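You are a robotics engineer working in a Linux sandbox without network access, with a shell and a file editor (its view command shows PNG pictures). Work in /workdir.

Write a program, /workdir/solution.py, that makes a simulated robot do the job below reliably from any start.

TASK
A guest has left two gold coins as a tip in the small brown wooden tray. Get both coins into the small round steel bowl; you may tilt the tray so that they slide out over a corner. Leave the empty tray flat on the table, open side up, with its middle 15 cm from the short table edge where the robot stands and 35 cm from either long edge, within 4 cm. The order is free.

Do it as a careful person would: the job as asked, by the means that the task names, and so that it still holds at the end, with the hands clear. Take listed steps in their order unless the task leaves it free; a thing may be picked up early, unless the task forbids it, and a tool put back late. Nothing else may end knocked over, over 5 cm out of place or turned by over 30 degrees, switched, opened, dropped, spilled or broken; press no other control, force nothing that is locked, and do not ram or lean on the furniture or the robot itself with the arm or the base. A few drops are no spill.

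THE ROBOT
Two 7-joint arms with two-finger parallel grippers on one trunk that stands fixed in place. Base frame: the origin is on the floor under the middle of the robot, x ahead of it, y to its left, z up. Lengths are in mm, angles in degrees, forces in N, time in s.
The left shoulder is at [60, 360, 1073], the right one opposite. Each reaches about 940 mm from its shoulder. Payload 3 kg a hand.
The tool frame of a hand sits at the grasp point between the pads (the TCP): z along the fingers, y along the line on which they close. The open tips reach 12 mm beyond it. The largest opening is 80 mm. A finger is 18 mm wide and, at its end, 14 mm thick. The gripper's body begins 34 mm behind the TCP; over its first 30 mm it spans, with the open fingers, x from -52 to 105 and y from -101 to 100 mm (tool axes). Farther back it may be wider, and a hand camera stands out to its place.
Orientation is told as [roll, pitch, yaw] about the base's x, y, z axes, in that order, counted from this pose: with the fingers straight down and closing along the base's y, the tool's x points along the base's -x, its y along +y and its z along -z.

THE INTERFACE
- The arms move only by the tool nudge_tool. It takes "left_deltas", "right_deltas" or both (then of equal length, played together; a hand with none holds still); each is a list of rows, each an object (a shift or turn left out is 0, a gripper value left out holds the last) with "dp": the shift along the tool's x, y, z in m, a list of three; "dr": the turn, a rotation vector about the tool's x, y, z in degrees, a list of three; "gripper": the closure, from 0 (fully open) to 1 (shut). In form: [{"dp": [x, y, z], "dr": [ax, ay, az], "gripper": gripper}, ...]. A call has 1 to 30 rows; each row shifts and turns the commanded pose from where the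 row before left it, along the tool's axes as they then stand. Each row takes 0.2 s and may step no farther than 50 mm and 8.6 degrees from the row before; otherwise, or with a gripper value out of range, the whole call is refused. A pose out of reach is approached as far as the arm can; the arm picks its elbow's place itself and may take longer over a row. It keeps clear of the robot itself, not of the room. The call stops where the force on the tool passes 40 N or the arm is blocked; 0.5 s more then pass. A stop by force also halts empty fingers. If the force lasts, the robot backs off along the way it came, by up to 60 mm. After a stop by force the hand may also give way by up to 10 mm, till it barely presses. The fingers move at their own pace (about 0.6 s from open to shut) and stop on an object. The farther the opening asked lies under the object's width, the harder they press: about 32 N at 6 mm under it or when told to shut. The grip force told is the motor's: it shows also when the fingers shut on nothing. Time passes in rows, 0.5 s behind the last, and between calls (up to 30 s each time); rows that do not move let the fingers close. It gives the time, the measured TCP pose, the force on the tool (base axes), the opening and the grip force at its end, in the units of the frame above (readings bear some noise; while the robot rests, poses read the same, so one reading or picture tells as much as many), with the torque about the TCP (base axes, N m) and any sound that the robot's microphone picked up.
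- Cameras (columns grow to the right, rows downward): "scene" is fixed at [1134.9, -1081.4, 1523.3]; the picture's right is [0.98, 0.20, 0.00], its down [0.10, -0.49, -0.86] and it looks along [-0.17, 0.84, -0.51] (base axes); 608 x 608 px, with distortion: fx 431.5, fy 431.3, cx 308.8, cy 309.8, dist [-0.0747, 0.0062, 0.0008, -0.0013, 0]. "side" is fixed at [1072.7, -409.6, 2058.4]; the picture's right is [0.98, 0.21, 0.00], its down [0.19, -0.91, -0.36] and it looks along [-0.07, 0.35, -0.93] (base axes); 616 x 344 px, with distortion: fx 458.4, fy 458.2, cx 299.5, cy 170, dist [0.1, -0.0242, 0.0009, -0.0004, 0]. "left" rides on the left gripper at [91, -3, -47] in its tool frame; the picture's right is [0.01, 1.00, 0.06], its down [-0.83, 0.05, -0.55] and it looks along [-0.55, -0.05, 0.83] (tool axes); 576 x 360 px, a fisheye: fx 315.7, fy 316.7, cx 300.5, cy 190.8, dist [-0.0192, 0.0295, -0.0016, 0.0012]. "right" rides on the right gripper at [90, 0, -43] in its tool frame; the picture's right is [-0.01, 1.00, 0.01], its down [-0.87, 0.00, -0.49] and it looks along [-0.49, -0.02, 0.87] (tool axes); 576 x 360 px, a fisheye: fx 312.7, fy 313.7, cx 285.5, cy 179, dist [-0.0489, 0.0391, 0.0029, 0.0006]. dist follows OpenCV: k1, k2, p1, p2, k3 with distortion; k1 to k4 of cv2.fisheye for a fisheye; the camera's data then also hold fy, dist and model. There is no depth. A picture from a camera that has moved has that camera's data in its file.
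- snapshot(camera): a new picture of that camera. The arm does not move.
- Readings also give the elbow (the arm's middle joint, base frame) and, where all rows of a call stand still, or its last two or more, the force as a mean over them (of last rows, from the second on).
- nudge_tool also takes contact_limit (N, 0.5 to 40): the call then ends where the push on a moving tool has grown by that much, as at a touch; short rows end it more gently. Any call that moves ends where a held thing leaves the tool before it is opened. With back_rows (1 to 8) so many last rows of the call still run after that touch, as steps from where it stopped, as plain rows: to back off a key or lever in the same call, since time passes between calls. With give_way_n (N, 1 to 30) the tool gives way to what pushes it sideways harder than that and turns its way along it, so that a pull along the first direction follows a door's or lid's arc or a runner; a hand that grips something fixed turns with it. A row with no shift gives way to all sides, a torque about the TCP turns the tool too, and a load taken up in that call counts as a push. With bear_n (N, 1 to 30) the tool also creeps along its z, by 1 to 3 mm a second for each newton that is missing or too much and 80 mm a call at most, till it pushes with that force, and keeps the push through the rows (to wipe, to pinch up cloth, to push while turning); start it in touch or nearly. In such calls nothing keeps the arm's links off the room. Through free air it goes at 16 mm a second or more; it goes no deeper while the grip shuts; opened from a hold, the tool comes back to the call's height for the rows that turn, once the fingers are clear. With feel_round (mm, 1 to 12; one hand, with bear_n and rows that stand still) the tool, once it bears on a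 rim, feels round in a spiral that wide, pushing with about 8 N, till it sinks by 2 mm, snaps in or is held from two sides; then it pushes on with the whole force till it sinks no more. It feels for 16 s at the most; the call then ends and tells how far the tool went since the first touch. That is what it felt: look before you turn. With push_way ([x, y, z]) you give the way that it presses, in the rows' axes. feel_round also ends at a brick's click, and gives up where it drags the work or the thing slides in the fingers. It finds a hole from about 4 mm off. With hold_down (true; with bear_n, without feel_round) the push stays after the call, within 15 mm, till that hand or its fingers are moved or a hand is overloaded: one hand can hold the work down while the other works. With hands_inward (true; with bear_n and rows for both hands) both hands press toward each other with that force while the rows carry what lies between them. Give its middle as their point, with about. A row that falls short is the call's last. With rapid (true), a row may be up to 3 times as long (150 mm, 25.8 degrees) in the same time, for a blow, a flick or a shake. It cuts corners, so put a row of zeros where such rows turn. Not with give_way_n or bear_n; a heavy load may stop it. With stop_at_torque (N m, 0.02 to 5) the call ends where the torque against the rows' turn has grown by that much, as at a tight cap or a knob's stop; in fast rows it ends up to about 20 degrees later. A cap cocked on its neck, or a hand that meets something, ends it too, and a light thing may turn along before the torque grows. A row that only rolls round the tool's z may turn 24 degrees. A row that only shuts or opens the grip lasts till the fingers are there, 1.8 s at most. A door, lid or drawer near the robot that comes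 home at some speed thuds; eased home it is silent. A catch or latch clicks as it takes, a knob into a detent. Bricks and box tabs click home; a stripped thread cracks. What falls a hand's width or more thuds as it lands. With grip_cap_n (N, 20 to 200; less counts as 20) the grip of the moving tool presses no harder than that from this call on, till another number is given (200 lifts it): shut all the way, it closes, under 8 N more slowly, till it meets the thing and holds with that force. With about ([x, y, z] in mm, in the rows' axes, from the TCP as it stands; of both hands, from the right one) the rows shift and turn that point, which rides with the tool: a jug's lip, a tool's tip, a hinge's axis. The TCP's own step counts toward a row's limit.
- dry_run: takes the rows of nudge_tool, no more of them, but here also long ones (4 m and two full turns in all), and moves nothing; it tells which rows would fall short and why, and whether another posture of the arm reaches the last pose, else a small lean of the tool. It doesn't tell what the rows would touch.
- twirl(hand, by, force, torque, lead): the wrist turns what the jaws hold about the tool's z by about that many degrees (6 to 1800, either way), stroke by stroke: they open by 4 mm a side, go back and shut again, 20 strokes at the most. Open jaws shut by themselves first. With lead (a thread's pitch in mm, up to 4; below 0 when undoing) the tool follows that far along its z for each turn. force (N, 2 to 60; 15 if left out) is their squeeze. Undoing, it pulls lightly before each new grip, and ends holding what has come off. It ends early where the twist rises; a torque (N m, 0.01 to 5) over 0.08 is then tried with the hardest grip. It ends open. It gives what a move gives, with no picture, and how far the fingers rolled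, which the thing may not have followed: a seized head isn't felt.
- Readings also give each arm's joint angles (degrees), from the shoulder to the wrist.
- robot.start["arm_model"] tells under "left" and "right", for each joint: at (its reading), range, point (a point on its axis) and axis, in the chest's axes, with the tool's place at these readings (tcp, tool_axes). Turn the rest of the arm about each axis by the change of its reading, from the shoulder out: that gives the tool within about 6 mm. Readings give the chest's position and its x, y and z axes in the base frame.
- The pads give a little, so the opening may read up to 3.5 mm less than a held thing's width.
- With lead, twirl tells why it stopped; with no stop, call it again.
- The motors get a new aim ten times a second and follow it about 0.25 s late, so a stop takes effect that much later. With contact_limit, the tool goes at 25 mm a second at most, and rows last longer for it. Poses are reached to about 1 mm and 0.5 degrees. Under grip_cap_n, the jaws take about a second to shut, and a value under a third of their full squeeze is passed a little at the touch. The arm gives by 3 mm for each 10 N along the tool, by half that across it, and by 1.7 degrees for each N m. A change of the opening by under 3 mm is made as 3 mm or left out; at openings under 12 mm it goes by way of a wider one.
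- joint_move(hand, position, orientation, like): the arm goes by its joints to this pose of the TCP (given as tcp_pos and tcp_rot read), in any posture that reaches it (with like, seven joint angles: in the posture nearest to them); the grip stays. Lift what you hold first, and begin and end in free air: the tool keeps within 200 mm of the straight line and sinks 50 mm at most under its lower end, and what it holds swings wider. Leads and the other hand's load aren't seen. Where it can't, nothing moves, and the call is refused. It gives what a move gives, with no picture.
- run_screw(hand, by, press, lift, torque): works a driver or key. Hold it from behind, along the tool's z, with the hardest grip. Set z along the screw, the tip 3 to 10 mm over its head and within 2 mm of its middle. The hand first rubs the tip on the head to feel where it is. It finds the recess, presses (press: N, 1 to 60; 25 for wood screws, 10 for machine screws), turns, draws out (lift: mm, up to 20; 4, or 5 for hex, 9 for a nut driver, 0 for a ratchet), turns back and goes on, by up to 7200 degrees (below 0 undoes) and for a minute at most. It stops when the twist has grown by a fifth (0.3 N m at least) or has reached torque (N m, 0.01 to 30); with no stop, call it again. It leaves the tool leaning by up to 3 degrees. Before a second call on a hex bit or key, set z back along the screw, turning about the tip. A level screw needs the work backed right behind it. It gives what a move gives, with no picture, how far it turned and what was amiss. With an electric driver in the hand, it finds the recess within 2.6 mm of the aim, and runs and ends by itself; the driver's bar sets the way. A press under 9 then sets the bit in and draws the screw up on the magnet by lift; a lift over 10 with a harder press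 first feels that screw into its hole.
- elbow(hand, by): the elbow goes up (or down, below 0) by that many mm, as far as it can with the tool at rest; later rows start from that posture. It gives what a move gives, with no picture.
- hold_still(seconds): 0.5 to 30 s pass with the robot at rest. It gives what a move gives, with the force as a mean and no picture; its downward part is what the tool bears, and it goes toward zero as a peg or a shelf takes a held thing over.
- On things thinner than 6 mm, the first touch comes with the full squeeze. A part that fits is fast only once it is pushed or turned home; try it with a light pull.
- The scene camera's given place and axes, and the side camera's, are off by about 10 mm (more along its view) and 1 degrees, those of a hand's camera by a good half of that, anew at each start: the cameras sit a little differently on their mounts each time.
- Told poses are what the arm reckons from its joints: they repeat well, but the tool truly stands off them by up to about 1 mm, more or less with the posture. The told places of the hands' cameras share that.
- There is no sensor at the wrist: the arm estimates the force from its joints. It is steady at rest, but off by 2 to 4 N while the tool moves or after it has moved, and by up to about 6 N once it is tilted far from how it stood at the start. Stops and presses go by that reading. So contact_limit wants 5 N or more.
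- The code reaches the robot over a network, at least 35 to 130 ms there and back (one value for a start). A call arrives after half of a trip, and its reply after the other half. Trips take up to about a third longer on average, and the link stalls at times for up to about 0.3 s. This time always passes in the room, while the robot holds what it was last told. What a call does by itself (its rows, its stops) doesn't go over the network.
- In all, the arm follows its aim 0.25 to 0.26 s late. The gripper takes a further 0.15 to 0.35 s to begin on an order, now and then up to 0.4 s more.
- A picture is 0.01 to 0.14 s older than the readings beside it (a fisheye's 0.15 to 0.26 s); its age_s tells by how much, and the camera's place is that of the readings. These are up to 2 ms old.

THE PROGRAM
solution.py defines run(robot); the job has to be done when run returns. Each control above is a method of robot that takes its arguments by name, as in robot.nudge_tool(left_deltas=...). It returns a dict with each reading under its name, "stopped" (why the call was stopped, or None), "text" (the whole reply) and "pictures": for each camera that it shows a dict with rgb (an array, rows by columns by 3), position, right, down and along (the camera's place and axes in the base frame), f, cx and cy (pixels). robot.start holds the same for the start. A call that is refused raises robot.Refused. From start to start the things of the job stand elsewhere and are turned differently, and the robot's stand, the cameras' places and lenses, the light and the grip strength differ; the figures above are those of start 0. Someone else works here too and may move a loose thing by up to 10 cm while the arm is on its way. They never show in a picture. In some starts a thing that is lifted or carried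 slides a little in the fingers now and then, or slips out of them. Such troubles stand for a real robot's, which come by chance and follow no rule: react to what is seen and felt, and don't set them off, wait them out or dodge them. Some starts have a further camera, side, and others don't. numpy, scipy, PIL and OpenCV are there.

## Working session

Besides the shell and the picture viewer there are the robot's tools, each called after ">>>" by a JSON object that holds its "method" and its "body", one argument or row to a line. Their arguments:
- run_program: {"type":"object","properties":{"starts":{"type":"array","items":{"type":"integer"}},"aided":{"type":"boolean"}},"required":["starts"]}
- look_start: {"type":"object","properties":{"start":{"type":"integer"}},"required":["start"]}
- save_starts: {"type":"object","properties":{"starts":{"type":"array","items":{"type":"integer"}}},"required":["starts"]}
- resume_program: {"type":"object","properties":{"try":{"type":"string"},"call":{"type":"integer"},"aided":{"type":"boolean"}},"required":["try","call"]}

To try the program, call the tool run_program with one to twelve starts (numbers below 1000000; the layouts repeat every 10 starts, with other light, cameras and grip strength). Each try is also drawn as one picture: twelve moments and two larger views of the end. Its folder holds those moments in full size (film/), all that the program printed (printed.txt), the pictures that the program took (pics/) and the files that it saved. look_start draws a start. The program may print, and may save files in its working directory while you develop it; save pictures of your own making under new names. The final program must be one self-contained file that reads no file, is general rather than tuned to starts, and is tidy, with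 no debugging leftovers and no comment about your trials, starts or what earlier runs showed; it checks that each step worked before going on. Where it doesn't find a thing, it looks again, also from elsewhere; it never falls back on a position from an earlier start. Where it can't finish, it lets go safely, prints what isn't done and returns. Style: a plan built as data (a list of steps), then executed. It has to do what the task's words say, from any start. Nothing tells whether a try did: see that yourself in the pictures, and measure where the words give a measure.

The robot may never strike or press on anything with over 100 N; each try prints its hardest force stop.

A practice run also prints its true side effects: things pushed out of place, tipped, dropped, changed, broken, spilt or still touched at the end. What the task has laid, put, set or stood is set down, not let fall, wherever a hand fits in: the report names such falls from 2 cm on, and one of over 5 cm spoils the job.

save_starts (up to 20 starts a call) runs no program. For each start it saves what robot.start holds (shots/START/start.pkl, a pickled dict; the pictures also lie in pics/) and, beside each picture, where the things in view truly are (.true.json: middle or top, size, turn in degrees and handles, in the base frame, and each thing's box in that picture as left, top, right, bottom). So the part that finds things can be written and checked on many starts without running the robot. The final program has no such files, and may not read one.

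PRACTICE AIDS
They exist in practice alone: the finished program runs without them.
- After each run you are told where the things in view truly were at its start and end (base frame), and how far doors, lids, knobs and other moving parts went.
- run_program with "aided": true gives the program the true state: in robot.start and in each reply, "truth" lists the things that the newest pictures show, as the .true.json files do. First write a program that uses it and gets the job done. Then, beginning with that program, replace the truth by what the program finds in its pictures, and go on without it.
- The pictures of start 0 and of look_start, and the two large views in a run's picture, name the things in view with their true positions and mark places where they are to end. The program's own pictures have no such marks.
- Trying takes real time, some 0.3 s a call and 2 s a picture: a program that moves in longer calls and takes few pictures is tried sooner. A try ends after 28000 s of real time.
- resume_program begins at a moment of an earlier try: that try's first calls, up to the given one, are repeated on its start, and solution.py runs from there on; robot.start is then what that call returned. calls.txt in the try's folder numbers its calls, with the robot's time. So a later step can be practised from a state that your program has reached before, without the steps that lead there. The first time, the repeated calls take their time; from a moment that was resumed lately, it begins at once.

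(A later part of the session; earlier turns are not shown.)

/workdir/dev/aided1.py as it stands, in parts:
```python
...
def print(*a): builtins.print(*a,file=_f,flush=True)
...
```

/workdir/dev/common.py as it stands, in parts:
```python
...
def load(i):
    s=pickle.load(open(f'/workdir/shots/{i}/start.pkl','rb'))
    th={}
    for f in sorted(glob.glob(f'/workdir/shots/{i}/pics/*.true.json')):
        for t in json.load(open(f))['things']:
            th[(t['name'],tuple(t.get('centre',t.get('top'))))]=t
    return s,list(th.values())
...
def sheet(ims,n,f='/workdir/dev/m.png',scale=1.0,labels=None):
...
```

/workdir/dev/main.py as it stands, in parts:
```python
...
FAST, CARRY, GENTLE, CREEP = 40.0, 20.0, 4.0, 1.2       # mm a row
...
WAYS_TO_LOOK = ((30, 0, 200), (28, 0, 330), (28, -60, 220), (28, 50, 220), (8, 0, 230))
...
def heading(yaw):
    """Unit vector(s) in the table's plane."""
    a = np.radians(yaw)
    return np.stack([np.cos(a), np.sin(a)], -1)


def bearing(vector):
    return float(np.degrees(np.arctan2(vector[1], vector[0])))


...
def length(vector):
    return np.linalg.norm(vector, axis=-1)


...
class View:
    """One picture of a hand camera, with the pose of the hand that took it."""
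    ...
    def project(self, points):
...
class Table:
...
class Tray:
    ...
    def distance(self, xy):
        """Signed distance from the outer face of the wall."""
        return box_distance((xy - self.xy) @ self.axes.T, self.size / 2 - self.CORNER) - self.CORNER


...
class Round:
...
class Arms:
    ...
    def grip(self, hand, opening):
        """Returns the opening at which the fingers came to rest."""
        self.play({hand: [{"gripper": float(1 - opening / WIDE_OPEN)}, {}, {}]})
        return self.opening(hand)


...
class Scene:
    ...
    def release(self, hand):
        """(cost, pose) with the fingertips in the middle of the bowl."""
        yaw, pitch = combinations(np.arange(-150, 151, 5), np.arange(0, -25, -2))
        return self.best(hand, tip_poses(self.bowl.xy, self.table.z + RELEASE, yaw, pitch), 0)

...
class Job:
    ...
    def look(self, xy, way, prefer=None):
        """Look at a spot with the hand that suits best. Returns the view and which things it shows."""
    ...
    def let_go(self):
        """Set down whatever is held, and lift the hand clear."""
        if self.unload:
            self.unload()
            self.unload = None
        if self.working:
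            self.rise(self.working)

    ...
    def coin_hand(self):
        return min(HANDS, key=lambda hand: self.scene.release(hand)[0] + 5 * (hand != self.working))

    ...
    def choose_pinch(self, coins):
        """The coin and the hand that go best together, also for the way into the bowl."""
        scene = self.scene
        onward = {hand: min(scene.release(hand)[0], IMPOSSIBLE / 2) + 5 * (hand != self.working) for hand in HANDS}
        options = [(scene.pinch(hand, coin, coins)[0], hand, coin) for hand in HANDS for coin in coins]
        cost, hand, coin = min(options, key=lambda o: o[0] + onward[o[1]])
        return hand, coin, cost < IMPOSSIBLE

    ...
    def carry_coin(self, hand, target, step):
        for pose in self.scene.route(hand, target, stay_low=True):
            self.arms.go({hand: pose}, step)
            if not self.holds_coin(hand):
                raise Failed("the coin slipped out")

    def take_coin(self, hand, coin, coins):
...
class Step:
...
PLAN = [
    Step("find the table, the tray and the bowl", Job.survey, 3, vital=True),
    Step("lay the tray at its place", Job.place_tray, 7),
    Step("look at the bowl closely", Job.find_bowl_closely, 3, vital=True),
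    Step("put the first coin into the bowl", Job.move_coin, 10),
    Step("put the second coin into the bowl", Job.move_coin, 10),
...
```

```bash
cd /workdir/dev && sed -n 860,1300p main.py; cat footer.py build.sh common.py
```

```text
    def route(self, hand, target, stay_low=False, load=None):
        """The waypoints of the shortest path that keeps clear: straight, by one corner, or over all."""
        start = self.arms.pose(hand)
        ends = np.array([start, target])
        wanted = np.minimum(self.hand_room(hand, ends, load) - 1, 15)

        def cost(path):
            corners = np.array([start, *path])
            poses = np.linspace(corners[:-1], corners[1:], 24).reshape(-1, 5)
            eased = wanted + 0.25 * length(poses[:, None, :2] - ends[:, :2])
            tight = shortfall(self.hand_room(hand, poses, load), np.minimum(eased.min(1), 15))
            short = shortfall(self.arms.posture(hand, poses)[1], 4)
            return length(np.diff(corners[:, :3], axis=0)).sum() / 50 + (tight + short).max() * IMPOSSIBLE / 12

        if cost([target]) < 30:
            return [target]
        spots = Grid(self.table.edge - (0, 360), self.table.edge + (420, 360), 60).xy.reshape(-1, 2)
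        paths = [[np.array([*xy, max(start[2], target[2]), *end[3:]]), target]
                 for xy in spots[self.table.inset(spots) > 55] for end in ends]
        if not stay_low:
            paths.append([with_z(end, max(end[2], self.table.z + OVER_ALL)) for end in ends] + [target])
        path = min(paths, key=cost)
        if cost(path) > IMPOSSIBLE:
            raise Failed("there is no clear path")
        return path


def pinch_opening(coin):
    return 2 * coin.radius + 9


# ---------------------------------------------------------------- the steps

class Job:
    """The actions of the plan. Each checks its own result and raises Failed if it isn't there."""

    def __init__(self, robot):
        self.robot, self.arms, self.scene = robot, Arms(robot), None
        self.mount_errors = {hand: np.zeros(6) for hand in HANDS}
        self.casts = {hand: np.zeros(2) for hand in HANDS}
        self.surveys = itertools.cycle(SURVEYS)
        self.latest = {hand: self.view(hand, robot.start) for hand in HANDS}
        self.survey_views = list(self.latest.values())
        self.working = None         # the hand that is out over the table
        self.unload = None          # how to set down what it holds
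        self.dropped_at = []        # where coins were last known to be before they were lost
        self.doubted = []           # places where a last look has missed a thing once

    # Looking.

    def view(self, hand, reply):
        view = View(hand, reply["pictures"][hand], self.arms.tool(hand),
                    self.arms.opening(hand), self.mount_errors[hand])
        view.cast = self.casts[hand]
        return view

    def snap(self, hand):
        self.latest[hand] = self.view(hand, self.robot.snapshot(camera=hand))
        return self.latest[hand]

    def sweep(self):
        """Views of the whole table from both hands; other ones than the last time."""
        if self.working:
            self.park(self.working)
        self.working = None
        views = []
        for pose in next(self.surveys):
            self.arms.go({hand: self.arms.mirrored(hand, pose) for hand in HANDS}, opening=WIDE_OPEN)
            views += [self.snap(hand) for hand in HANDS]
        return views

    def survey(self):
        views = self.survey_views = self.survey_views[-8:] + self.sweep()
        found = next(filter(None, (calibrate(views, z) for z in TABLE_HEIGHTS)), None)
        table = found and find_table(views, found[0])
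        if not table:
            raise Failed("the table wasn't found")
        self.mount_errors = found[1]
        self.casts = {hand: colour_cast([v for v in views if v.hand == hand], table) for hand in HANDS}
        for view in views:
            view.cast = self.casts[view.hand]
        tray = next(filter(None, (find_tray(view, table) for view in reversed(views))), None)
        bowl = measure_bowl(views, table)
        if not tray or not bowl:
            raise Failed(f"the {'bowl' if tray else 'tray'} wasn't found")
        self.scene = Scene(self.arms, table, tray, bowl)
        for view in views:
            self.scene.standing = update_standing(view, table, self.scene.standing)

    def look(self, xy, way, prefer=None):
        """Look at a spot with the hand that suits best. Returns the view and which things it shows."""
        options = {hand: self.scene.viewpoint(hand, xy, way, self.latest[hand]) for hand in HANDS}
        hand = min(HANDS, key=lambda h: options[h][0] + 40 * (h != (prefer or self.working)))
        if options[hand][0] < IMPOSSIBLE:
            self.travel(hand, options[hand][1], opening=WIDE_OPEN)
        view = self.snap(hand)
        return view, self.scene.update(view)

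    def inspect(self, name, prefer=None):
        """A close view of the tray or the bowl, wherever it now is."""
        for _ in range(2):
            for way in WAYS_TO_LOOK:
                aim = getattr(self.scene, name).xy
                view, shows = self.look(aim, way, prefer)
                if length(getattr(self.scene, name).xy - aim) > 40:
                    view, shows = self.look(getattr(self.scene, name).xy, WAYS_TO_LOOK[0], prefer)
                if shows[name]:
                    return view
            for view in self.sweep():
                self.scene.update(view)
        raise Hopeless(f"the {name} is no longer to be seen")

    def confirm(self, there, name, xy):
        """After a last look before going down. What was found again at the same place is trusted."""
        if not there and all(length(xy - place) > 4 for place in self.doubted):
            self.doubted.append(xy)
            raise Failed(f"the {name} doesn't show where it was")

    # Moving.

    def rise(self, hand):
        pose = self.arms.pose(hand)
        if pose[2] < self.scene.table.z + HOVER - 4:
            self.arms.go({hand: with_z(pose, self.scene.table.z + HOVER)}, CARRY / 2)

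    def park(self, hand):
        self.rise(hand)
        for pose in self.scene.route(hand, self.arms.mirrored(hand, PARK)):
            self.arms.go({hand: pose}, opening=WIDE_OPEN)

    def travel(self, hand, target, opening):
        """Take an empty hand to a pose, with the other one out of its way."""
        if self.working != hand:
            self.park(OTHER[hand])
            self.working = hand
        self.rise(hand)
        for pose in self.scene.route(hand, target):
            self.arms.go({hand: pose}, opening=opening)

    def let_go(self):
        """Set down whatever is held, and lift the hand clear."""
        if self.unload:
            self.unload()
            self.unload = None
        if self.working:
            self.rise(self.working)

    def clear_hands(self):
        self.let_go()
        if self.working:
            self.park(self.working)

    # The tray.

    def place_tray(self):
        scene = self.scene
        nearer = "left" if scene.tray.xy[1] > 0 else "right"
        for carried in (False, True):
            self.inspect("tray", self.working or nearer)
            miss = length(scene.tray.xy - scene.goal)
            if miss < 18:
                return
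            place = scene.tray_place()
            if miss < min(length(place.xy - scene.goal) + 12, 36):
                return
            if carried:
                raise Failed(f"the tray lies {miss:.0f} mm from its place")
            self.carry_tray(place)

    def carry_tray(self, place):
        arms, scene, tray = self.arms, self.scene, self.scene.tray
        (cost, take, leave), hand = min(((scene.tray_grip(h, place), h) for h in HANDS), key=lambda o: o[0][0])
        if cost >= IMPOSSIBLE:
            raise Failed("no hand can take the tray to its place")
        self.travel(hand, with_z(take, scene.table.z + HOVER), TRAY_OPENING)
        seen = find_tray(self.snap(hand), scene.table, expected=tray)
        self.confirm(seen and length(seen.xy - tray.xy) < 7 and abs(wrapped(seen.yaw - tray.yaw, 180)) < 5,
                     "tray", tray.xy)
        if arms.lower(hand, take, GENTLE):
            raise Failed("the fingers met something above the tray's wall")

        def set_down():
            arms.lower(hand, with_z(arms.pose(hand), take[2] - 1), CREEP)
            arms.grip(hand, TRAY_OPENING)

        self.unload = set_down
        if not 0.5 < arms.grip(hand, 0) < 2 * Tray.WALL:
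            raise Failed("the fingers didn't close on the tray's wall")
        arms.go({hand: with_z(take, take[2] + TRAY_LIFT)}, GENTLE)
        load = Tray((tray.xy - take[:2]) @ heading([take[3], take[3] + 90]).T, tray.yaw - take[3], tray.size)
        bowl = scene.bowl
        for corner in scene.route(hand, with_z(leave, leave[2] + TRAY_LIFT), stay_low=True, load=load):
            legs = int(length(corner[:2] - arms.pose(hand)[:2]) / 130) + 1
            for pose in np.linspace(arms.pose(hand), corner, legs + 1)[1:]:
                scene.bowl = find_bowl(self.snap(OTHER[hand]), scene.table, bowl) or bowl
                if length(scene.bowl.xy - bowl.xy) > 10:
                    raise Failed("the bowl has moved")
                arms.go({hand: pose}, CARRY)
                if arms.opening(hand) < 0.5:
                    raise Failed("the tray slipped out")
        self.let_go()

    # The coins.

    def coin_hand(self):
        return min(HANDS, key=lambda hand: self.scene.release(hand)[0] + 5 * (hand != self.working))

    def seek_coins(self):
        """Coins outside the bowl: where one was lost, in the tray, and at last all over the table."""
        scene, hand = self.scene, self.coin_hand()
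        table = scene.table
        for way in WAYS_TO_LOOK:
            for spot in [*self.dropped_at[-2:], None]:
                view, _ = self.look(scene.tray.xy if spot is None else spot, way, hand)
                if coins := scene.loose_coins(view):
                    return coins
        for aside, ahead in itertools.product((220, 0, -220), (80, 250, 420)):
            spot = table.edge + ahead * heading(table.yaw) + aside * heading(table.yaw + 90)
            view, _ = self.look(spot, WAYS_TO_LOOK[0], hand)
            if coins := scene.loose_coins(view):
                return coins
        raise Hopeless("no further coin is to be seen outside the bowl")

    def choose_pinch(self, coins):
        """The coin and the hand that go best together, also for the way into the bowl."""
        scene = self.scene
        onward = {hand: min(scene.release(hand)[0], IMPOSSIBLE / 2) + 5 * (hand != self.working) for hand in HANDS}
        options = [(scene.pinch(hand, coin, coins)[0], hand, coin) for hand in HANDS for coin in coins]
        cost, hand, coin = min(options, key=lambda o: o[0] + onward[o[1]])
        return hand, coin, cost < IMPOSSIBLE

    def touch_down(self, hand, pose):
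        """Lower the fingertips onto the surface that they should meet in this pose."""
        arms = self.arms
        if not arms.lower(hand, with_z(pose, pose[2] + 5), GENTLE):
            for _ in range(2):
                touched = arms.lower(hand, with_z(pose, pose[2] - 8), CREEP)
                if arms.pose(hand)[2] < pose[2] + 1.5:
                    break
            if touched and arms.pose(hand)[2] < pose[2] + 3.5:
                arms.play({hand: [{"dp": [0.0, 0.0, 0.0008]}]})
                return
        raise Failed("the fingertips didn't touch where they should")

    def holds_coin(self, hand):
        return abs(self.arms.opening(hand) - 2 * COIN_RADIUS + 1.5) < 7

    def carry_coin(self, hand, target, step):
        for pose in self.scene.route(hand, target, stay_low=True):
            self.arms.go({hand: pose}, step)
            if not self.holds_coin(hand):
                raise Failed("the coin slipped out")

    def take_coin(self, hand, coin, coins):
        arms, scene = self.arms, self.scene
        pose = scene.pinch(hand, coin, coins)[1]
        self.travel(hand, with_z(pose, scene.table.z + HOVER), pinch_opening(coin))
        near = [c for c in scene.loose_coins(self.snap(hand)) if length(c.xy - coin.xy) < 5]
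        self.confirm(near, "coin", coin.xy)
        if near:
            pose[:2] += (near[0].xy - coin.xy) / 2
        self.touch_down(hand, pose)
        rest = arms.pose(hand)
        lifted = scene.table.z + scene.bowl.height + 6 + TIP
        if scene.tray.distance(coin.xy) > 0:
            rest = np.array([*scene.tray.xy, scene.table.z + Tray.WALL + TIP, wrapped(scene.tray.yaw, 180), 0])

        def put_in_tray():
            if self.holds_coin(hand):
                arms.go({hand: with_z(arms.pose(hand), lifted + 3)}, CARRY / 2)
                self.carry_coin(hand, with_z(rest, lifted), CARRY)
                arms.lower(hand, with_z(rest, rest[2] + 3), GENTLE)
            else:
                self.dropped_at.append(arms.pose(hand)[:2])
            if arms.opening(hand) > 0.3:
                arms.grip(hand, arms.opening(hand) + 6)

        self.unload = put_in_tray
        arms.grip(hand, 0)
        if not self.holds_coin(hand):
            raise Failed("the fingers didn't close on the coin")
        self.carry_coin(hand, with_z(pose, lifted), CARRY / 2)

    def drop_in_bowl(self, hand):
        arms, scene = self.arms, self.scene
        cost, pose = scene.release(hand)
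        if cost >= IMPOSSIBLE:
            raise Failed(f"the {hand} hand can't get into the bowl")
        dip = COIN_RADIUS * np.sin(np.radians(abs(pose[4])))
        self.carry_coin(hand, with_z(pose, pose[2] - RELEASE + scene.bowl.height + 6 + dip), CARRY)
        self.confirm(bowl_is_there(self.snap(hand), scene.table, scene.bowl), "bowl", scene.bowl.xy)
        arms.lower(hand, pose, GENTLE)
        if not self.holds_coin(hand):
            return
        if arms.pose(hand)[2] > pose[2] + 8:
            raise Failed("the fingers met the bowl's rim")
        arms.grip(hand, arms.opening(hand) + 6)
        arms.grip(hand, 14)                     # narrow, so that the bowl isn't lifted along
        if self.holds_coin(hand):
            raise Failed("the coin stayed between the fingers")

    def transfer(self, coins):
        """Put one of these coins into the bowl."""
        hand, coin, possible = self.choose_pinch(coins)
        if not possible:
            raise Failed("the fingers don't fit round the coin")
        self.take_coin(hand, coin, coins)
        self.drop_in_bowl(hand)
        self.unload = None
        self.check_bowl()

    def check_bowl(self):
        scene = self.scene
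        views = itertools.chain([self.inspect("bowl")], (self.look(scene.bowl.xy, way)[0] for way in WAYS_TO_LOOK[2:]))
        if not any(gold_in_bowl(view, scene.table, scene.bowl) > 150 for view in views):
            raise Failed("no coin shows in the bowl")

    def find_bowl_closely(self):
        self.inspect("bowl", self.coin_hand())

    def move_coin(self):
        self.transfer(self.seek_coins())

    def leave_no_coin(self):
        """Neither the last view round the bowl nor a new one of the tray may show a loose coin."""
        coins = self.scene.loose_coins(self.latest[self.working]) or self.scene.loose_coins(self.inspect("tray"))
        if coins:
            self.transfer(coins)
            raise Failed("a coin was still outside the bowl")


# ---------------------------------------------------------------- the plan

@dataclass
class Step:
    aim: str
    action: Callable[[Job], None]
    tries: int
    vital: bool = False     # the steps after it make no sense without it


PLAN = [
    Step("find the table, the tray and the bowl", Job.survey, 3, vital=True),
    Step("lay the tray at its place", Job.place_tray, 7),
    Step("look at the bowl closely", Job.find_bowl_closely, 3, vital=True),
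    Step("put the first coin into the bowl", Job.move_coin, 10),
    Step("put the second coin into the bowl", Job.move_coin, 10),
    Step("see that no coin is left outside", Job.leave_no_coin, 5),
    Step("lay the tray at its place", Job.place_tray, 4),
]
LAST_STEP = Step("take the hands clear", Job.clear_hands, 3)


def attempt(job, step):
    """Try a step until it works, each time from empty hands. Returns what was amiss, or None."""
    trouble = None
    for _ in range(step.tries):
        try:
            job.let_go()
            step.action(job)
            return None
        except (Failed, job.robot.Refused) as error:
            trouble = str(error)
            print(f"{step.aim}: {trouble}")
            if isinstance(error, Hopeless):
                break
    return trouble


def run(robot):
    job = Job(robot)
    troubles = {step.aim: "not begun" for step in PLAN}
    try:
        for step in PLAN:
            troubles[step.aim] = attempt(job, step)
            if troubles[step.aim] and step.vital:
                break
    finally:
        troubles[LAST_STEP.aim] = attempt(job, LAST_STEP)
    undone = [f"Not done: {aim} ({trouble})." for aim, trouble in troubles.items() if trouble]
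    print("\n".join(undone) or "Done: both coins are in the bowl, and the tray lies at its place.")


_run = run
def run(robot):
    import pickle, sys, time, traceback
    np.set_printoptions(precision=1, suppress=True, linewidth=250)
    f = open('trace.txt', 'w'); log = []; th = {}; st = {'n': 0}
    def P(*a): print(*a, file=f, flush=True)
    def note(r):
        d = {}
        for t in r.get('truth') or []: d.setdefault(t['name'], []).append(t)
        for k, v in d.items():
            if k not in ('jar cap', 'spoon') and k in th and 'centre' in v[0] and len(v) == len(th[k]):
                for a, b in zip(v, th[k]):
                    if length(np.subtract(a['centre'], b['centre'])) > 2.5 or abs(a['tilt'] - b['tilt']) > 2: P('      >', k, a['centre'], a['yaw'], a['tilt'])
            th[k] = v
    def who():
        return '/'.join(x.name for x in traceback.extract_stack()[-8:-2] if x.name not in ('run', 'attempt', 'play', '<module>', 'main', '_run'))[-50:]
    class Proxy:
        start = robot.start; Refused = robot.Refused
        def nudge_tool(s, **k):
            r = robot.nudge_tool(**k); st['n'] += 1
            for h in HANDS:
                if h + '_deltas' in k: P(st['n'], who(), h[0], r['clock'], r[h + '_tcp_pos'], r[h + '_tcp_rot'][1:], 'Fz', r[h + '_ft_force'][2], 'w', r[h + '_gripper_width'], (r['stopped'] or '')[:90], *[x for x in r['text'].split('\n') if 'sound' in x or 'heard' in x or 'thud' in x])
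            note(r); return r
        def snapshot(s, **k):
            r = robot.snapshot(**k); st['n'] += 1; note(r); return r
    note(robot.start)
    oview, oupd = Job.view, Scene.update
    def view(s, hand, reply):
        v = oview(s, hand, reply); st['job'] = s
        log.append(dict(cam=hand, tag=who(), n=st['n'], pic=reply['pictures'][hand], pose={hand: v.tool}, opening=v.opening, truth=dict(th))); return v
    def upd(s, v):
        r = oupd(s, v); P('   see', len(log) - 1, r['tray'] and (s.tray.xy, round(s.tray.yaw), s.tray.size), r['bowl'] and s.bowl.xy, [(int(t.height), *t.xy.astype(int).tolist()) for t in s.standing]); return r
    Job.view, Scene.update = view, upd
    if 'inject' in globals(): inject(P)
    t = time.process_time()
    try: _run(Proxy())
    finally:
        j = st['job']; Job.view, Scene.update = oview, oupd
        if j.scene:
            print('goal', j.scene.goal, 'z %.1f' % j.scene.table.z, 'cpu %.0f' % (time.process_time() - t), 'pics', len(log))
            pickle.dump(dict(log=log, err=j.mount_errors, casts=j.casts, table=(j.scene.table.edge, j.scene.table.yaw, j.scene.table.z)), open('log2.pkl', 'wb'))
#!/bin/bash
# build.sh [dev [inject.py]]
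cd /workdir/dev
grep -v -E '^\s*\w+\.info( =|\.append)' main.py > ../solution.py
if [ "$1" = dev ]; then cat footer.py $2 >> ../solution.py; fi
python3 -m py_compile ../solution.py && wc -l ../solution.py
import json,pickle,glob,numpy as np
def load(i):
    s=pickle.load(open(f'/workdir/shots/{i}/start.pkl','rb'))
    th={}
    for f in sorted(glob.glob(f'/workdir/shots/{i}/pics/*.true.json')):
        for t in json.load(open(f))['things']:
            th[(t['name'],tuple(t.get('centre',t.get('top'))))]=t
    return s,list(th.values())
def get(th,n): 
    r=[t for t in th if t['name']==n]
    return r[0] if r else None
import cv2
def logs(pat='00[34]_*'):
    for d in sorted(glob.glob('/workdir/runs/'+pat)):
        try: yield d.split('/')[-1], pickle.load(open(d+'/log.pkl','rb'))
        except FileNotFoundError: pass
def sheet(ims,n,f='/workdir/dev/m.png',scale=1.0,labels=None):
    ims=[np.ascontiguousarray(np.dstack([i]*3) if i.ndim==2 else i).clip(0,255).astype(np.uint8) for i in ims]
    h=max(i.shape[0] for i in ims); w=max(i.shape[1] for i in ims)
    ims=[cv2.resize(np.pad(i,((0,h-i.shape[0]),(0,w-i.shape[1]),(0,0))),None,fx=scale,fy=scale,interpolation=cv2.INTER_AREA if scale<1 else cv2.INTER_CUBIC) for i in ims]
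    if labels:
        for i,l in zip(ims,labels): cv2.putText(i,str(l),(3,12),0,0.42,(0,255,255),1)
    while len(ims)%n: ims.append(ims[0]*0)
    cv2.imwrite(f,np.vstack([np.hstack(ims[i:i+n]) for i in range(0,len(ims),n)])[:,:,::-1])
```

```bash
cd /workdir/runs/005_start9; ls . film; cat printed.txt | cut -c1-250; cut -c1-230 trace.txt | sed -n 20,140p
```

```text
.:
calls.txt
film
film.png
log2.pkl
pics
printed.txt
solution.py
trace.txt

film:
00_0s.png
01_28s.png
02_45s.png
03_57s.png
04_75s.png
05_93s.png
06_114s.png
07_135s.png
08_163s.png
09_182s.png
10_217s.png
11_243s.png
put the first coin into the bowl: stopped in row 6 (right hand): the held thing left the tool; the commanded pose is now the measured one
put the second coin into the bowl: stopped in row 8 (right hand): the held thing left the tool; the commanded pose is now the measured one
put the second coin into the bowl: the coin doesn't show where it was
put the second coin into the bowl: the fingers didn't close on the coin
put the second coin into the bowl: the coin doesn't show where it was
put the second coin into the bowl: the fingers didn't close on the coin
put the second coin into the bowl: no further coin is to be seen outside the bowl
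Not done: put the second coin into the bowl (no further coin is to be seen outside the bowl).
goal [620.   67.8] z 739.8 cpu 33 pics 62
24 place_tray/carry_tray/go r 35.9 [634.5, -73.0, 771.9] [-0.1, -0.1] Fz 2.2 w 3.2 
      > coin [607.0, -29.0, 746.0] 0.0 0
      > coin [659.0, -29.0, 746.0] 0.0 0
      > bill tray [633.0, -28.0, 752.0] 0.0 0
26 place_tray/carry_tray/go r 37.9 [619.3, 24.3, 771.9] [-0.1, -0.1] Fz 2.9 w 3.2 
      > coin [592.0, 69.0, 746.0] 0.0 0
      > coin [643.0, 68.0, 746.0] 0.0 0
      > bill tray [618.0, 69.0, 752.0] 0.0 0
27 place_tray/carry_tray/let_go/set_down/lower r 39.5 [619.0, 24.5, 771.9] [-0.1, -0.1] Fz 1.0 w 3.2 stopped in row 5 (right hand): the force on the tool changed by as much as was asked; the 
28 place_tray/carry_tray/let_go/set_down/grip r 41.2 [619.8, 23.4, 771.9] [-0.1, -0.1] Fz 0.0 w 22.0 
29 place_tray/carry_tray/let_go/rise/go r 42.6 [619.2, 23.5, 801.8] [0.0, 0.4] Fz 0.2 w 22.0 
30 place_tray/inspect/look/travel/go r 44.5 [708.3, -117.1, 899.5] [0.3, -0.4] Fz -1.2 w 80.0 
   see 15 False [800.8 -12.7] [(215, 925, 33), (215, 909, 40), (215, 928, 49), (88, 987, 63), (88, 949, 151)]
32 place_tray/inspect/look/travel/go r 46.5 [648.2, -116.9, 1028.5] [-0.3, -0.2] Fz 0.3 w 80.0 
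   see 16 (array([619.2,  68. ]), 0, array([134.3,  94.2])) [802.1 -12.9] [(215, 925, 33), (215, 909, 40), (215, 928, 49), (88, 987, 63), (88, 949, 151)]
34 place_tray/inspect/look/travel/go r 49.1 [587.1, 74.6, 898.9] [0.2, 0.1] Fz 0.2 w 80.0 
   see 17 (array([619.5,  67.4]), 0, array([132.7,  91.1])) False [(215, 925, 33), (215, 909, 40), (215, 928, 49), (88, 987, 63), (88, 949, 151)]
36 find_bowl_closely/inspect/look/travel/go r 51.5 [770.4, -15.2, 899.3] [0.0, 14.9] Fz 0.0 w 80.0 
   see 18 False [801.2 -12.6] [(215, 925, 33), (215, 909, 40), (215, 928, 49), (88, 987, 63), (88, 949, 151)]
38 move_coin/seek_coins/look/travel/go r 54.0 [587.9, 74.2, 898.8] [0.0, 0.1] Fz 0.4 w 80.0 
   see 19 (array([619.7,  67.3]), 0, array([132.6,  91.2])) False [(215, 925, 33), (215, 909, 40), (215, 928, 49), (88, 987, 63), (88, 949, 151)]
40 move_coin/transfer/take_coin/travel/go r 56.8 [646.1, 66.5, 802.2] [-0.4, 34.9] Fz 0.8 w 36.8 
42 move_coin/transfer/take_coin/touch_down/lower r 60.3 [645.5, 67.2, 760.5] [0.3, 34.8] Fz -0.6 w 36.8 
43 move_coin/transfer/take_coin/touch_down/lower r 62.5 [646.6, 68.1, 757.4] [0.0, 34.8] Fz -1.0 w 36.8 stopped in row 8 (right hand): the force on the tool changed by as much as was asked; the 
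44 move_coin/transfer/take_coin/touch_down/lower r 64.2 [645.6, 67.5, 757.6] [0.0, 35.3] Fz -0.8 w 36.8 stopped in row 5 (right hand): the force on the tool changed by as much as was asked; the 
45 move_coin/transfer/take_coin/touch_down r 65.0 [645.7, 67.6, 757.5] [-0.1, 35.3] Fz 1.1 w 36.8 
46 move_coin/transfer/take_coin/grip r 66.7 [645.7, 67.7, 757.5] [-0.1, 35.3] Fz 1.4 w 25.6 
47 move_coin/transfer/take_coin/carry_coin/go r 68.3 [645.7, 67.0, 794.3] [-0.1, 34.8] Fz -0.6 w 25.6 
      > coin [644.0, 67.0, 783.0] -1.0 0
48 move_coin/transfer/drop_in_bowl/carry_coin/go r 70.2 [738.6, 18.7, 795.9] [-7.1, 29.1] Fz 0.5 w 0.0 stopped in row 6 (right hand): the held thing left the tool; the commanded pose is now the
      > coin [716.0, 33.0, 742.0] -15.0 0
49 let_go/rise/go r 71.2 [738.5, 18.3, 802.0] [-7.1, 29.1] Fz 0.5 w 0.0 
50 move_coin/seek_coins/look/travel/go r 72.9 [707.3, 25.3, 898.5] [0.0, -0.1] Fz 0.6 w 80.0 
   see 21 False [802.  -12.3] [(215, 925, 33), (215, 909, 40), (215, 928, 49), (88, 987, 63), (88, 949, 151)]
52 move_coin/transfer/take_coin/travel/go r 75.3 [717.0, 32.4, 800.9] [0.2, 30.3] Fz -0.2 w 36.4 
54 move_coin/transfer/take_coin/touch_down/lower r 79.1 [717.5, 32.4, 756.9] [-0.1, 29.8] Fz 0.0 w 36.4 
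55 move_coin/transfer/take_coin/touch_down/lower r 81.2 [717.2, 33.0, 753.6] [-0.1, 29.8] Fz -0.7 w 36.4 stopped in row 8 (right hand): the force on the tool changed by as much as was asked; the 
56 move_coin/transfer/take_coin/touch_down/lower r 82.8 [717.2, 32.9, 753.6] [-0.1, 29.8] Fz -0.5 w 36.4 stopped in row 5 (right hand): the force on the tool changed by as much as was asked; the 
57 move_coin/transfer/take_coin/touch_down r 83.7 [717.3, 32.9, 753.6] [-0.1, 29.8] Fz 1.6 w 36.4 
58 move_coin/transfer/take_coin/grip r 85.4 [717.4, 33.0, 753.6] [-0.1, 29.8] Fz 2.9 w 25.2 
59 move_coin/transfer/take_coin/carry_coin/go r 87.2 [716.4, 32.5, 793.9] [0.0, 30.3] Fz -0.2 w 25.2 
      > coin [714.0, 32.0, 782.0] -14.0 0
60 move_coin/transfer/drop_in_bowl/carry_coin/go r 89.0 [799.9, -13.2, 797.6] [-12.0, 25.1] Fz 0.0 w 25.2 
      > coin [800.0, -12.0, 786.0] -20.0 12
62 move_coin/transfer/drop_in_bowl/lower r 91.5 [799.6, -13.3, 772.0] [-12.1, 25.0] Fz 0.7 w 25.2 
      > coin [800.0, -12.0, 760.0] -20.0 12
63 move_coin/transfer/drop_in_bowl/grip r 93.3 [799.5, -13.3, 771.9] [-12.1, 25.0] Fz 0.7 w 31.2 
      > coin [800.0, -12.0, 746.0] -20.0 0
64 move_coin/transfer/drop_in_bowl/grip r 94.8 [799.5, -13.3, 771.9] [-12.1, 25.0] Fz 0.7 w 14.4 
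65 inspect/look/travel/rise/go r 96.3 [799.8, -12.7, 802.0] [-12.1, 25.0] Fz 1.2 w 14.4 
66 check_bowl/inspect/look/travel/go r 97.8 [769.6, -14.5, 898.7] [-0.1, 14.8] Fz 0.9 w 80.0 
   see 24 False [801.6 -12.5] [(215, 925, 33), (215, 909, 40), (215, 928, 49), (88, 987, 63), (88, 949, 151)]
68 move_coin/seek_coins/look/travel/go r 99.4 [708.2, 25.9, 899.3] [0.1, -0.4] Fz -0.5 w 80.0 
   see 25 False [801.  -12.8] [(215, 925, 33), (215, 909, 40), (215, 928, 49), (88, 987, 63), (88, 949, 151)]
70 move_coin/seek_coins/look/travel/go r 101.8 [588.2, 73.8, 899.6] [0.0, 0.1] Fz -0.2 w 80.0 
   see 26 (array([619.5,  67.3]), 0, array([132.4,  91.1])) False [(215, 925, 33), (215, 909, 40), (215, 928, 49), (88, 987, 63), (88, 949, 151)]
72 move_coin/transfer/take_coin/travel/go r 104.3 [594.5, 66.5, 801.4] [0.3, 39.9] Fz 0.2 w 36.8 
74 move_coin/transfer/take_coin/touch_down/lower r 107.8 [594.1, 67.2, 760.4] [0.1, 40.2] Fz 0.6 w 36.8 
75 move_coin/transfer/take_coin/touch_down/lower r 110.1 [594.4, 67.5, 757.6] [-0.2, 40.1] Fz 0.5 w 36.8 stopped in row 8 (right hand): the force on the tool changed by as much as was asked; the 
76 move_coin/transfer/take_coin/touch_down/lower r 111.8 [593.9, 67.4, 757.5] [-0.2, 40.1] Fz 1.4 w 36.8 stopped in row 5 (right hand): the force on the tool changed by as much as was asked; the 
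77 move_coin/transfer/take_coin/touch_down r 112.6 [594.0, 67.4, 757.5] [-0.2, 40.1] Fz 3.1 w 36.8 
78 move_coin/transfer/take_coin/grip r 114.1 [594.2, 67.3, 757.4] [-0.2, 40.1] Fz 4.0 w 25.2 
79 move_coin/transfer/take_coin/carry_coin/go r 115.8 [593.2, 67.5, 793.8] [-0.2, 40.1] Fz 0.3 w 25.2 
      > coin [592.0, 68.0, 782.0] -4.0 0
80 move_coin/transfer/drop_in_bowl/carry_coin/go r 117.9 [721.0, 16.1, 796.5] [-7.1, 30.5] Fz 0.3 w 0.0 stopped in row 8 (right hand): the held thing left the tool; the commanded pose is now the
      > coin [684.0, 29.0, 764.0] -14.0 0
81 let_go/rise/go r 119.0 [721.0, 16.3, 801.5] [-7.2, 30.5] Fz 0.2 w 0.0 
82 move_coin/seek_coins/look/travel/go r 120.7 [707.0, 25.0, 899.1] [0.0, -0.1] Fz 0.1 w 80.0 
   see 28 False [802.1 -12.2] [(215, 925, 33), (215, 909, 40), (215, 928, 49), (88, 987, 63), (88, 949, 151)]
84 move_coin/transfer/take_coin/travel/go r 123.1 [693.6, 28.3, 802.2] [0.2, -24.9] Fz -0.6 w 40.0 
86 move_coin/seek_coins/look/travel/go r 125.3 [707.3, 25.5, 898.8] [-0.3, -0.4] Fz -0.4 w 80.0 
   see 30 False [801.4 -12.7] [(215, 925, 33), (215, 909, 40), (215, 928, 49), (88, 987, 63), (88, 949, 151)]
88 move_coin/transfer/take_coin/travel/go r 127.7 [691.8, 28.8, 802.2] [0.1, -24.9] Fz 0.7 w 40.0 
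90 move_coin/transfer/take_coin/touch_down/lower r 131.5 [692.3, 29.2, 756.6] [0.1, -24.8] Fz 0.2 w 40.0 
91 move_coin/transfer/take_coin/touch_down/lower r 133.6 [692.0, 29.1, 753.5] [-0.3, -24.8] Fz -0.1 w 40.0 stopped in row 7 (right hand): the force on the tool changed by as much as was asked; the 
92 move_coin/transfer/take_coin/touch_down/lower r 135.1 [692.0, 29.2, 753.4] [-0.3, -24.8] Fz 0.1 w 40.0 stopped in row 4 (right hand): the force on the tool changed by as much as was asked; the 
93 move_coin/transfer/take_coin/touch_down r 136.0 [692.1, 29.3, 753.4] [-0.3, -24.8] Fz 2.1 w 40.0 
94 move_coin/transfer/take_coin/grip r 137.6 [692.3, 29.2, 753.4] [-0.3, -25.3] Fz 2.8 w 0.0 
      > coin [670.0, 38.0, 764.0] -57.0 0
      > bill tray [614.0, 76.0, 752.0] 3.0 0
95 let_go/rise/go r 139.4 [692.2, 29.0, 801.1] [-0.3, -25.3] Fz -0.8 w 0.0 
96 move_coin/seek_coins/look/travel/go r 141.2 [690.6, 21.8, 898.9] [0.2, 0.2] Fz 0.0 w 79.6 
   see 32 False [801.3 -12.7] [(215, 925, 33), (215, 909, 40), (215, 928, 49), (88, 987, 63), (88, 949, 151)]
98 move_coin/transfer/take_coin/travel/go r 144.2 [677.6, 40.0, 801.6] [0.2, 54.9] Fz -0.8 w 39.6 
100 move_coin/seek_coins/look/travel/go r 147.0 [689.3, 21.8, 899.3] [-0.2, 0.0] Fz 0.5 w 79.6 
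   see 34 False [801.3 -12.5] [(215, 925, 33), (215, 909, 40), (215, 928, 49), (88, 987, 63), (88, 949, 151)]
102 move_coin/transfer/take_coin/travel/go r 150.1 [677.0, 39.0, 801.5] [0.3, 55.0] Fz 0.6 w 39.6 
104 move_coin/transfer/take_coin/touch_down/lower r 153.6 [677.8, 40.5, 761.0] [0.2, 54.9] Fz 0.7 w 39.6 
105 move_coin/transfer/take_coin/touch_down/lower r 155.6 [677.8, 39.2, 757.5] [-0.3, 54.9] Fz 0.5 w 39.6 stopped in row 7 (right hand): the force on the tool changed by as much as was asked; the 
106 move_coin/transfer/take_coin/touch_down/lower r 157.1 [678.0, 40.2, 757.7] [-0.3, 54.9] Fz 0.1 w 39.6 stopped in row 4 (right hand): the force on the tool changed by as much as was asked; the 
107 move_coin/transfer/take_coin/touch_down r 157.9 [678.2, 40.2, 757.7] [-0.3, 54.9] Fz 2.1 w 39.6 
108 move_coin/transfer/take_coin/grip r 159.6 [678.3, 40.3, 757.9] [-0.3, 55.2] Fz 3.9 w 14.0 
      > coin [674.0, 35.0, 764.0] -55.0 0
109 let_go/put_in_tray/grip r 161.2 [678.2, 40.4, 757.7] [0.0, 55.2] Fz 1.6 w 20.0 
110 let_go/rise/go r 163.0 [677.1, 40.1, 800.8] [0.0, 55.1] Fz -0.4 w 20.0 
      > coin [674.0, 35.0, 807.0] -55.0 0
111 move_coin/seek_coins/look/travel/go r 165.3 [660.8, 35.1, 898.5] [-0.1, -0.3] Fz 0.0 w 80.0 
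      > coin [671.0, 31.0, 754.0] -27.0 81
   see 36 (array([612.8,  76.5]), 2, array([133.7,  92.9])) [801.3 -12.7] [(215, 925, 33), (215, 909, 40), (215, 928, 49), (88, 987, 63), (88, 949, 151)]
113 move_coin/seek_coins/look/travel/go r 167.1 [647.5, 46.3, 899.2] [-0.1, 0.2] Fz 0.3 w 80.0 
   see 37 (array([612.8,  76.2]), 2, array([133.6,  92.9])) [801.2 -12.6] [(215, 925, 33), (215, 909, 40), (215, 928, 49), (88, 987, 63), (88, 949, 151)]
115 move_coin/seek_coins/look/travel/go r 169.1 [581.1, 83.2, 898.8] [0.0, -0.3] Fz 0.0 w 80.0 
   see 38 (array([614.3,  75.9]), 2, array([132.5,  91.7])) False [(215, 925, 33), (215, 909, 40), (215, 928, 49), (88, 987, 63), (88, 949, 151)]
117 move_coin/seek_coins/look/travel/go r 171.6 [602.0, 35.9, 1029.8] [0.2, 0.2] Fz -0.4 w 80.0 
   see 39 (array([613.6,  75.8]), 2, array([132.3,  93.7])) [801.4 -13.3] [(215, 925, 33), (215, 909, 40), (215, 928, 49), (88, 987, 63), (88, 949, 151)]
119 move_coin/seek_coins/look/travel/go r 173.3 [586.2, 47.1, 1029.2] [-0.3, -0.3] Fz 0.6 w 80.0 
   see 40 (array([614.4,  76. ]), 2, array([132. ,  93.4])) [802.1 -13.3] [(215, 925, 33), (215, 909, 40), (215, 928, 49), (88, 987, 63), (88, 949, 151)]
121 move_coin/seek_coins/look/travel/go r 175.3 [523.4, 82.8, 1029.1] [0.2, -0.1] Fz -0.6 w 80.0 
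   see 41 (array([613.4,  75.9]), 2, array([132.4,  91.4])) [801.5 -13.1] [(215, 925, 33), (215, 909, 40), (215, 928, 49), (88, 987, 63), (88, 949, 151)]
123 move_coin/seek_coins/look/travel/go r 178.6 [681.9, 60.5, 918.6] [-0.1, -60.0] Fz 0.2 w 80.0 
   see 42 (array([614.1,  76.7]), 2, array([133.8,  93.8])) [801.  -12.9] [(215, 925, 33), (215, 909, 40), (215, 928, 49), (88, 987, 63), (88, 949, 151)]
125 move_coin/seek_coins/look/travel/go r 180.5 [667.9, 71.7, 919.6] [-0.1, -60.0] Fz -0.5 w 80.0 
   see 43 (array([614.4,  76.3]), 2, array([133.4,  93.4])) [801.5 -12.8] [(215, 925, 33), (215, 909, 40), (215, 928, 49), (88, 987, 63), (88, 949, 151)]
127 move_coin/seek_coins/look/travel/go r 182.5 [602.9, 108.1, 918.5] [0.3, -60.3] Fz 0.5 w 80.0 
   see 44 (array([612.6,  75.9]), 3, array([133. ,  92.9])) [801.2 -13.4] [(215, 925, 33), (215, 909, 40), (215, 928, 49), (88, 987, 63), (88, 949, 151)]
129 move_coin/seek_coins/look/travel/go r 186.8 [666.7, 8.7, 920.3] [-0.1, 50.2] Fz -0.3 w 80.0 
   see 45 (array([614.1,  77.1]), 2, array([134. ,  92.9])) [801.3 -12.5] [(215, 925, 33), (215, 909, 40), (215, 928, 49), (88, 987, 63), (88, 949, 151)]
131 move_coin/seek_coins/look/travel/go r 188.6 [652.0, 19.1, 919.7] [-0.1, 49.6] Fz -0.9 w 80.0 
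   see 46 (array([613.8,  77.1]), 2, array([133.5,  92.7])) [801.5 -12.5] [(215, 925, 33), (215, 909, 40), (215, 928, 49), (88, 987, 63), (88, 949, 151)]
133 move_coin/seek_coins/look/travel/go r 190.7 [587.9, 56.0, 918.6] [0.2, 49.9] Fz -0.9 w 80.0 
   see 47 (array([614. ,  76.5]), 2, array([132.4,  92.2])) [801.7 -12.9] [(215, 925, 33), (215, 909, 40), (215, 928, 49), (88, 987, 63), (88, 949, 151)]
```

```bash
cd /workdir/dev && cat > l2.py <<'E'
import pickle,glob,numpy as np,cv2
from main import *
from common import sheet
np.set_printoptions(precision=1,suppress=True,linewidth=200)
def load2(d):
    d=glob.glob('/workdir/runs/'+d)[0]
    L=pickle.load(open(d+'/log2.pkl','rb'))
    table=Table(*L['table']); vs=[]
    for e in L['log']:
        h=e['cam']; v=View(h,e['pic'],e['pose'][h],e['opening'],L['err'][h]); v.cast=L['casts'][h]; v.e=e; v.tag=e['tag']; v.truth=e['truth']; vs.append(v)
    return table,vs
def crop(v,p,r=60):
    c=v.project(np.array(p,float)); 
    return cv2.getRectSubPix(v.rgb,(2*r,2*r),tuple(map(float,c)))
E
python3 - <<'E'
from l2 import *
t,vs=load2('005_start9')
ids=[28,29,32,33]+list(range(36,50))
sheet([crop(vs[i],(675,32,758)) for i in ids],6,scale=2,labels=ids)
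E
```

```text
(no output)
```

View /workdir/dev/m.png

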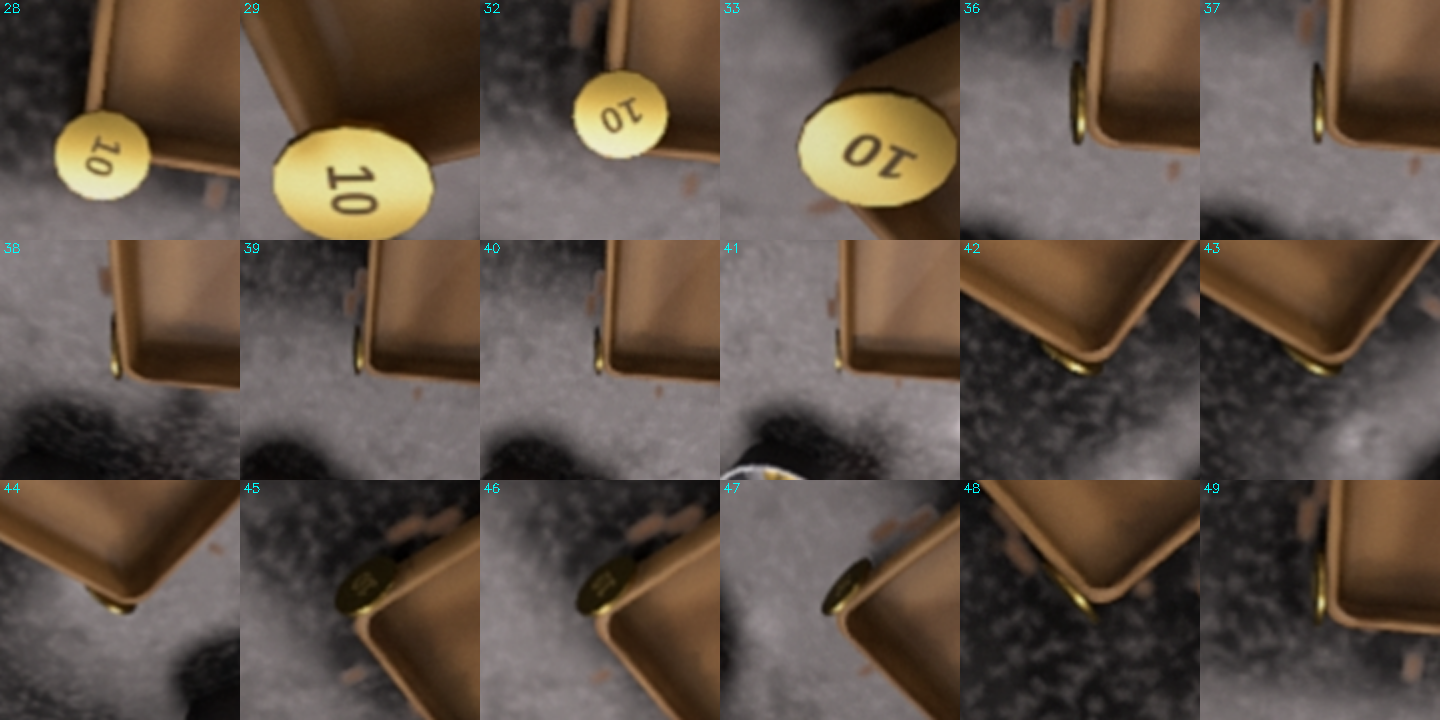

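```bash
cd /workdir/dev && sed -i "s/if 'inject' in globals(): inject(P)/if 'inject' in globals(): inject(P, th)/" footer.py && cat > inj_drop.py <<'E'

def inject(P, th):
    def experiment(job):
        arms, scene = job.arms, job.scene
        rng = np.random.default_rng(int(abs(scene.tray.xy[0]) * 1000))
        bad = []
        for trial in range(10):
            hand = job.coin_hand()
            job.look((scene.tray.xy + scene.bowl.xy) / 2, WAYS_TO_LOOK[1], hand)
            true = [c for c in th['coin'] if c['tilt'] % 177 < 4 and c['centre'][2] < scene.table.z + 10 and length(c['centre'][:2] - scene.bowl.xy) > 35]
            coins = [Round(np.array(c['centre'][:2]), 13.5, 2 + 4 * (scene.tray.distance(np.array(c['centre'][:2])) < 0)) for c in true]
            if not coins: break
            hand, coin, ok = job.choose_pinch(coins)
            if not ok: break
            try:
                job.take_coin(hand, coin, coins)
                pose = arms.pose(hand)
                way = heading(bearing(scene.bowl.xy - scene.tray.xy) + rng.uniform(-25, 25))
                if rng.random() < 0.65:
                    off = rng.uniform(-15, 11); kind = 'wall'
                    pts = scene.tray.xy + np.arange(0, 120, 0.25)[:, None] * way
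                    xy = pts[np.argmin(np.abs(scene.tray.distance(pts) - off))]
                else:
                    off = rng.uniform(-3, 13); kind = 'rim'
                    xy = scene.bowl.xy - way * (scene.bowl.radius + off)
                rel = scene.release(hand)[1]
                job.carry_coin(hand, np.array([*xy, pose[2], rel[3], rel[4] * (kind == 'rim') * 0.7]), CARRY)
                arms.grip(hand, 70)
                job.unload = None
                job.let_go()
            except Failed as e:
                print('fail', str(e)[:60]); kind = 'slip'; off = 0; xy = arms.pose(hand)[:2]
                job.let_go()
            job.look(xy, WAYS_TO_LOOK[0], hand)
            c = min(th['coin'], key=lambda c: length(c['centre'][:2] - xy))
            p = np.array(c['centre'][:2])
            print(kind, '%.0f' % off, '-> tray d %.0f bowl d %.0f z %.0f tilt %.0f moved %.0f' % (scene.tray.distance(p), length(p - scene.bowl.xy), c['centre'][2] - scene.table.z, c['tilt'], length(p - xy)))
            if c['tilt'] % 177 > 4:
                for way in WAYS_TO_LOOK[2:]: job.look(p, way, hand)
    PLAN[3:] = [Step('exp', experiment, 1)]
E
./build.sh dev inj_drop.py
```

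```text
1316 ../solution.py
```

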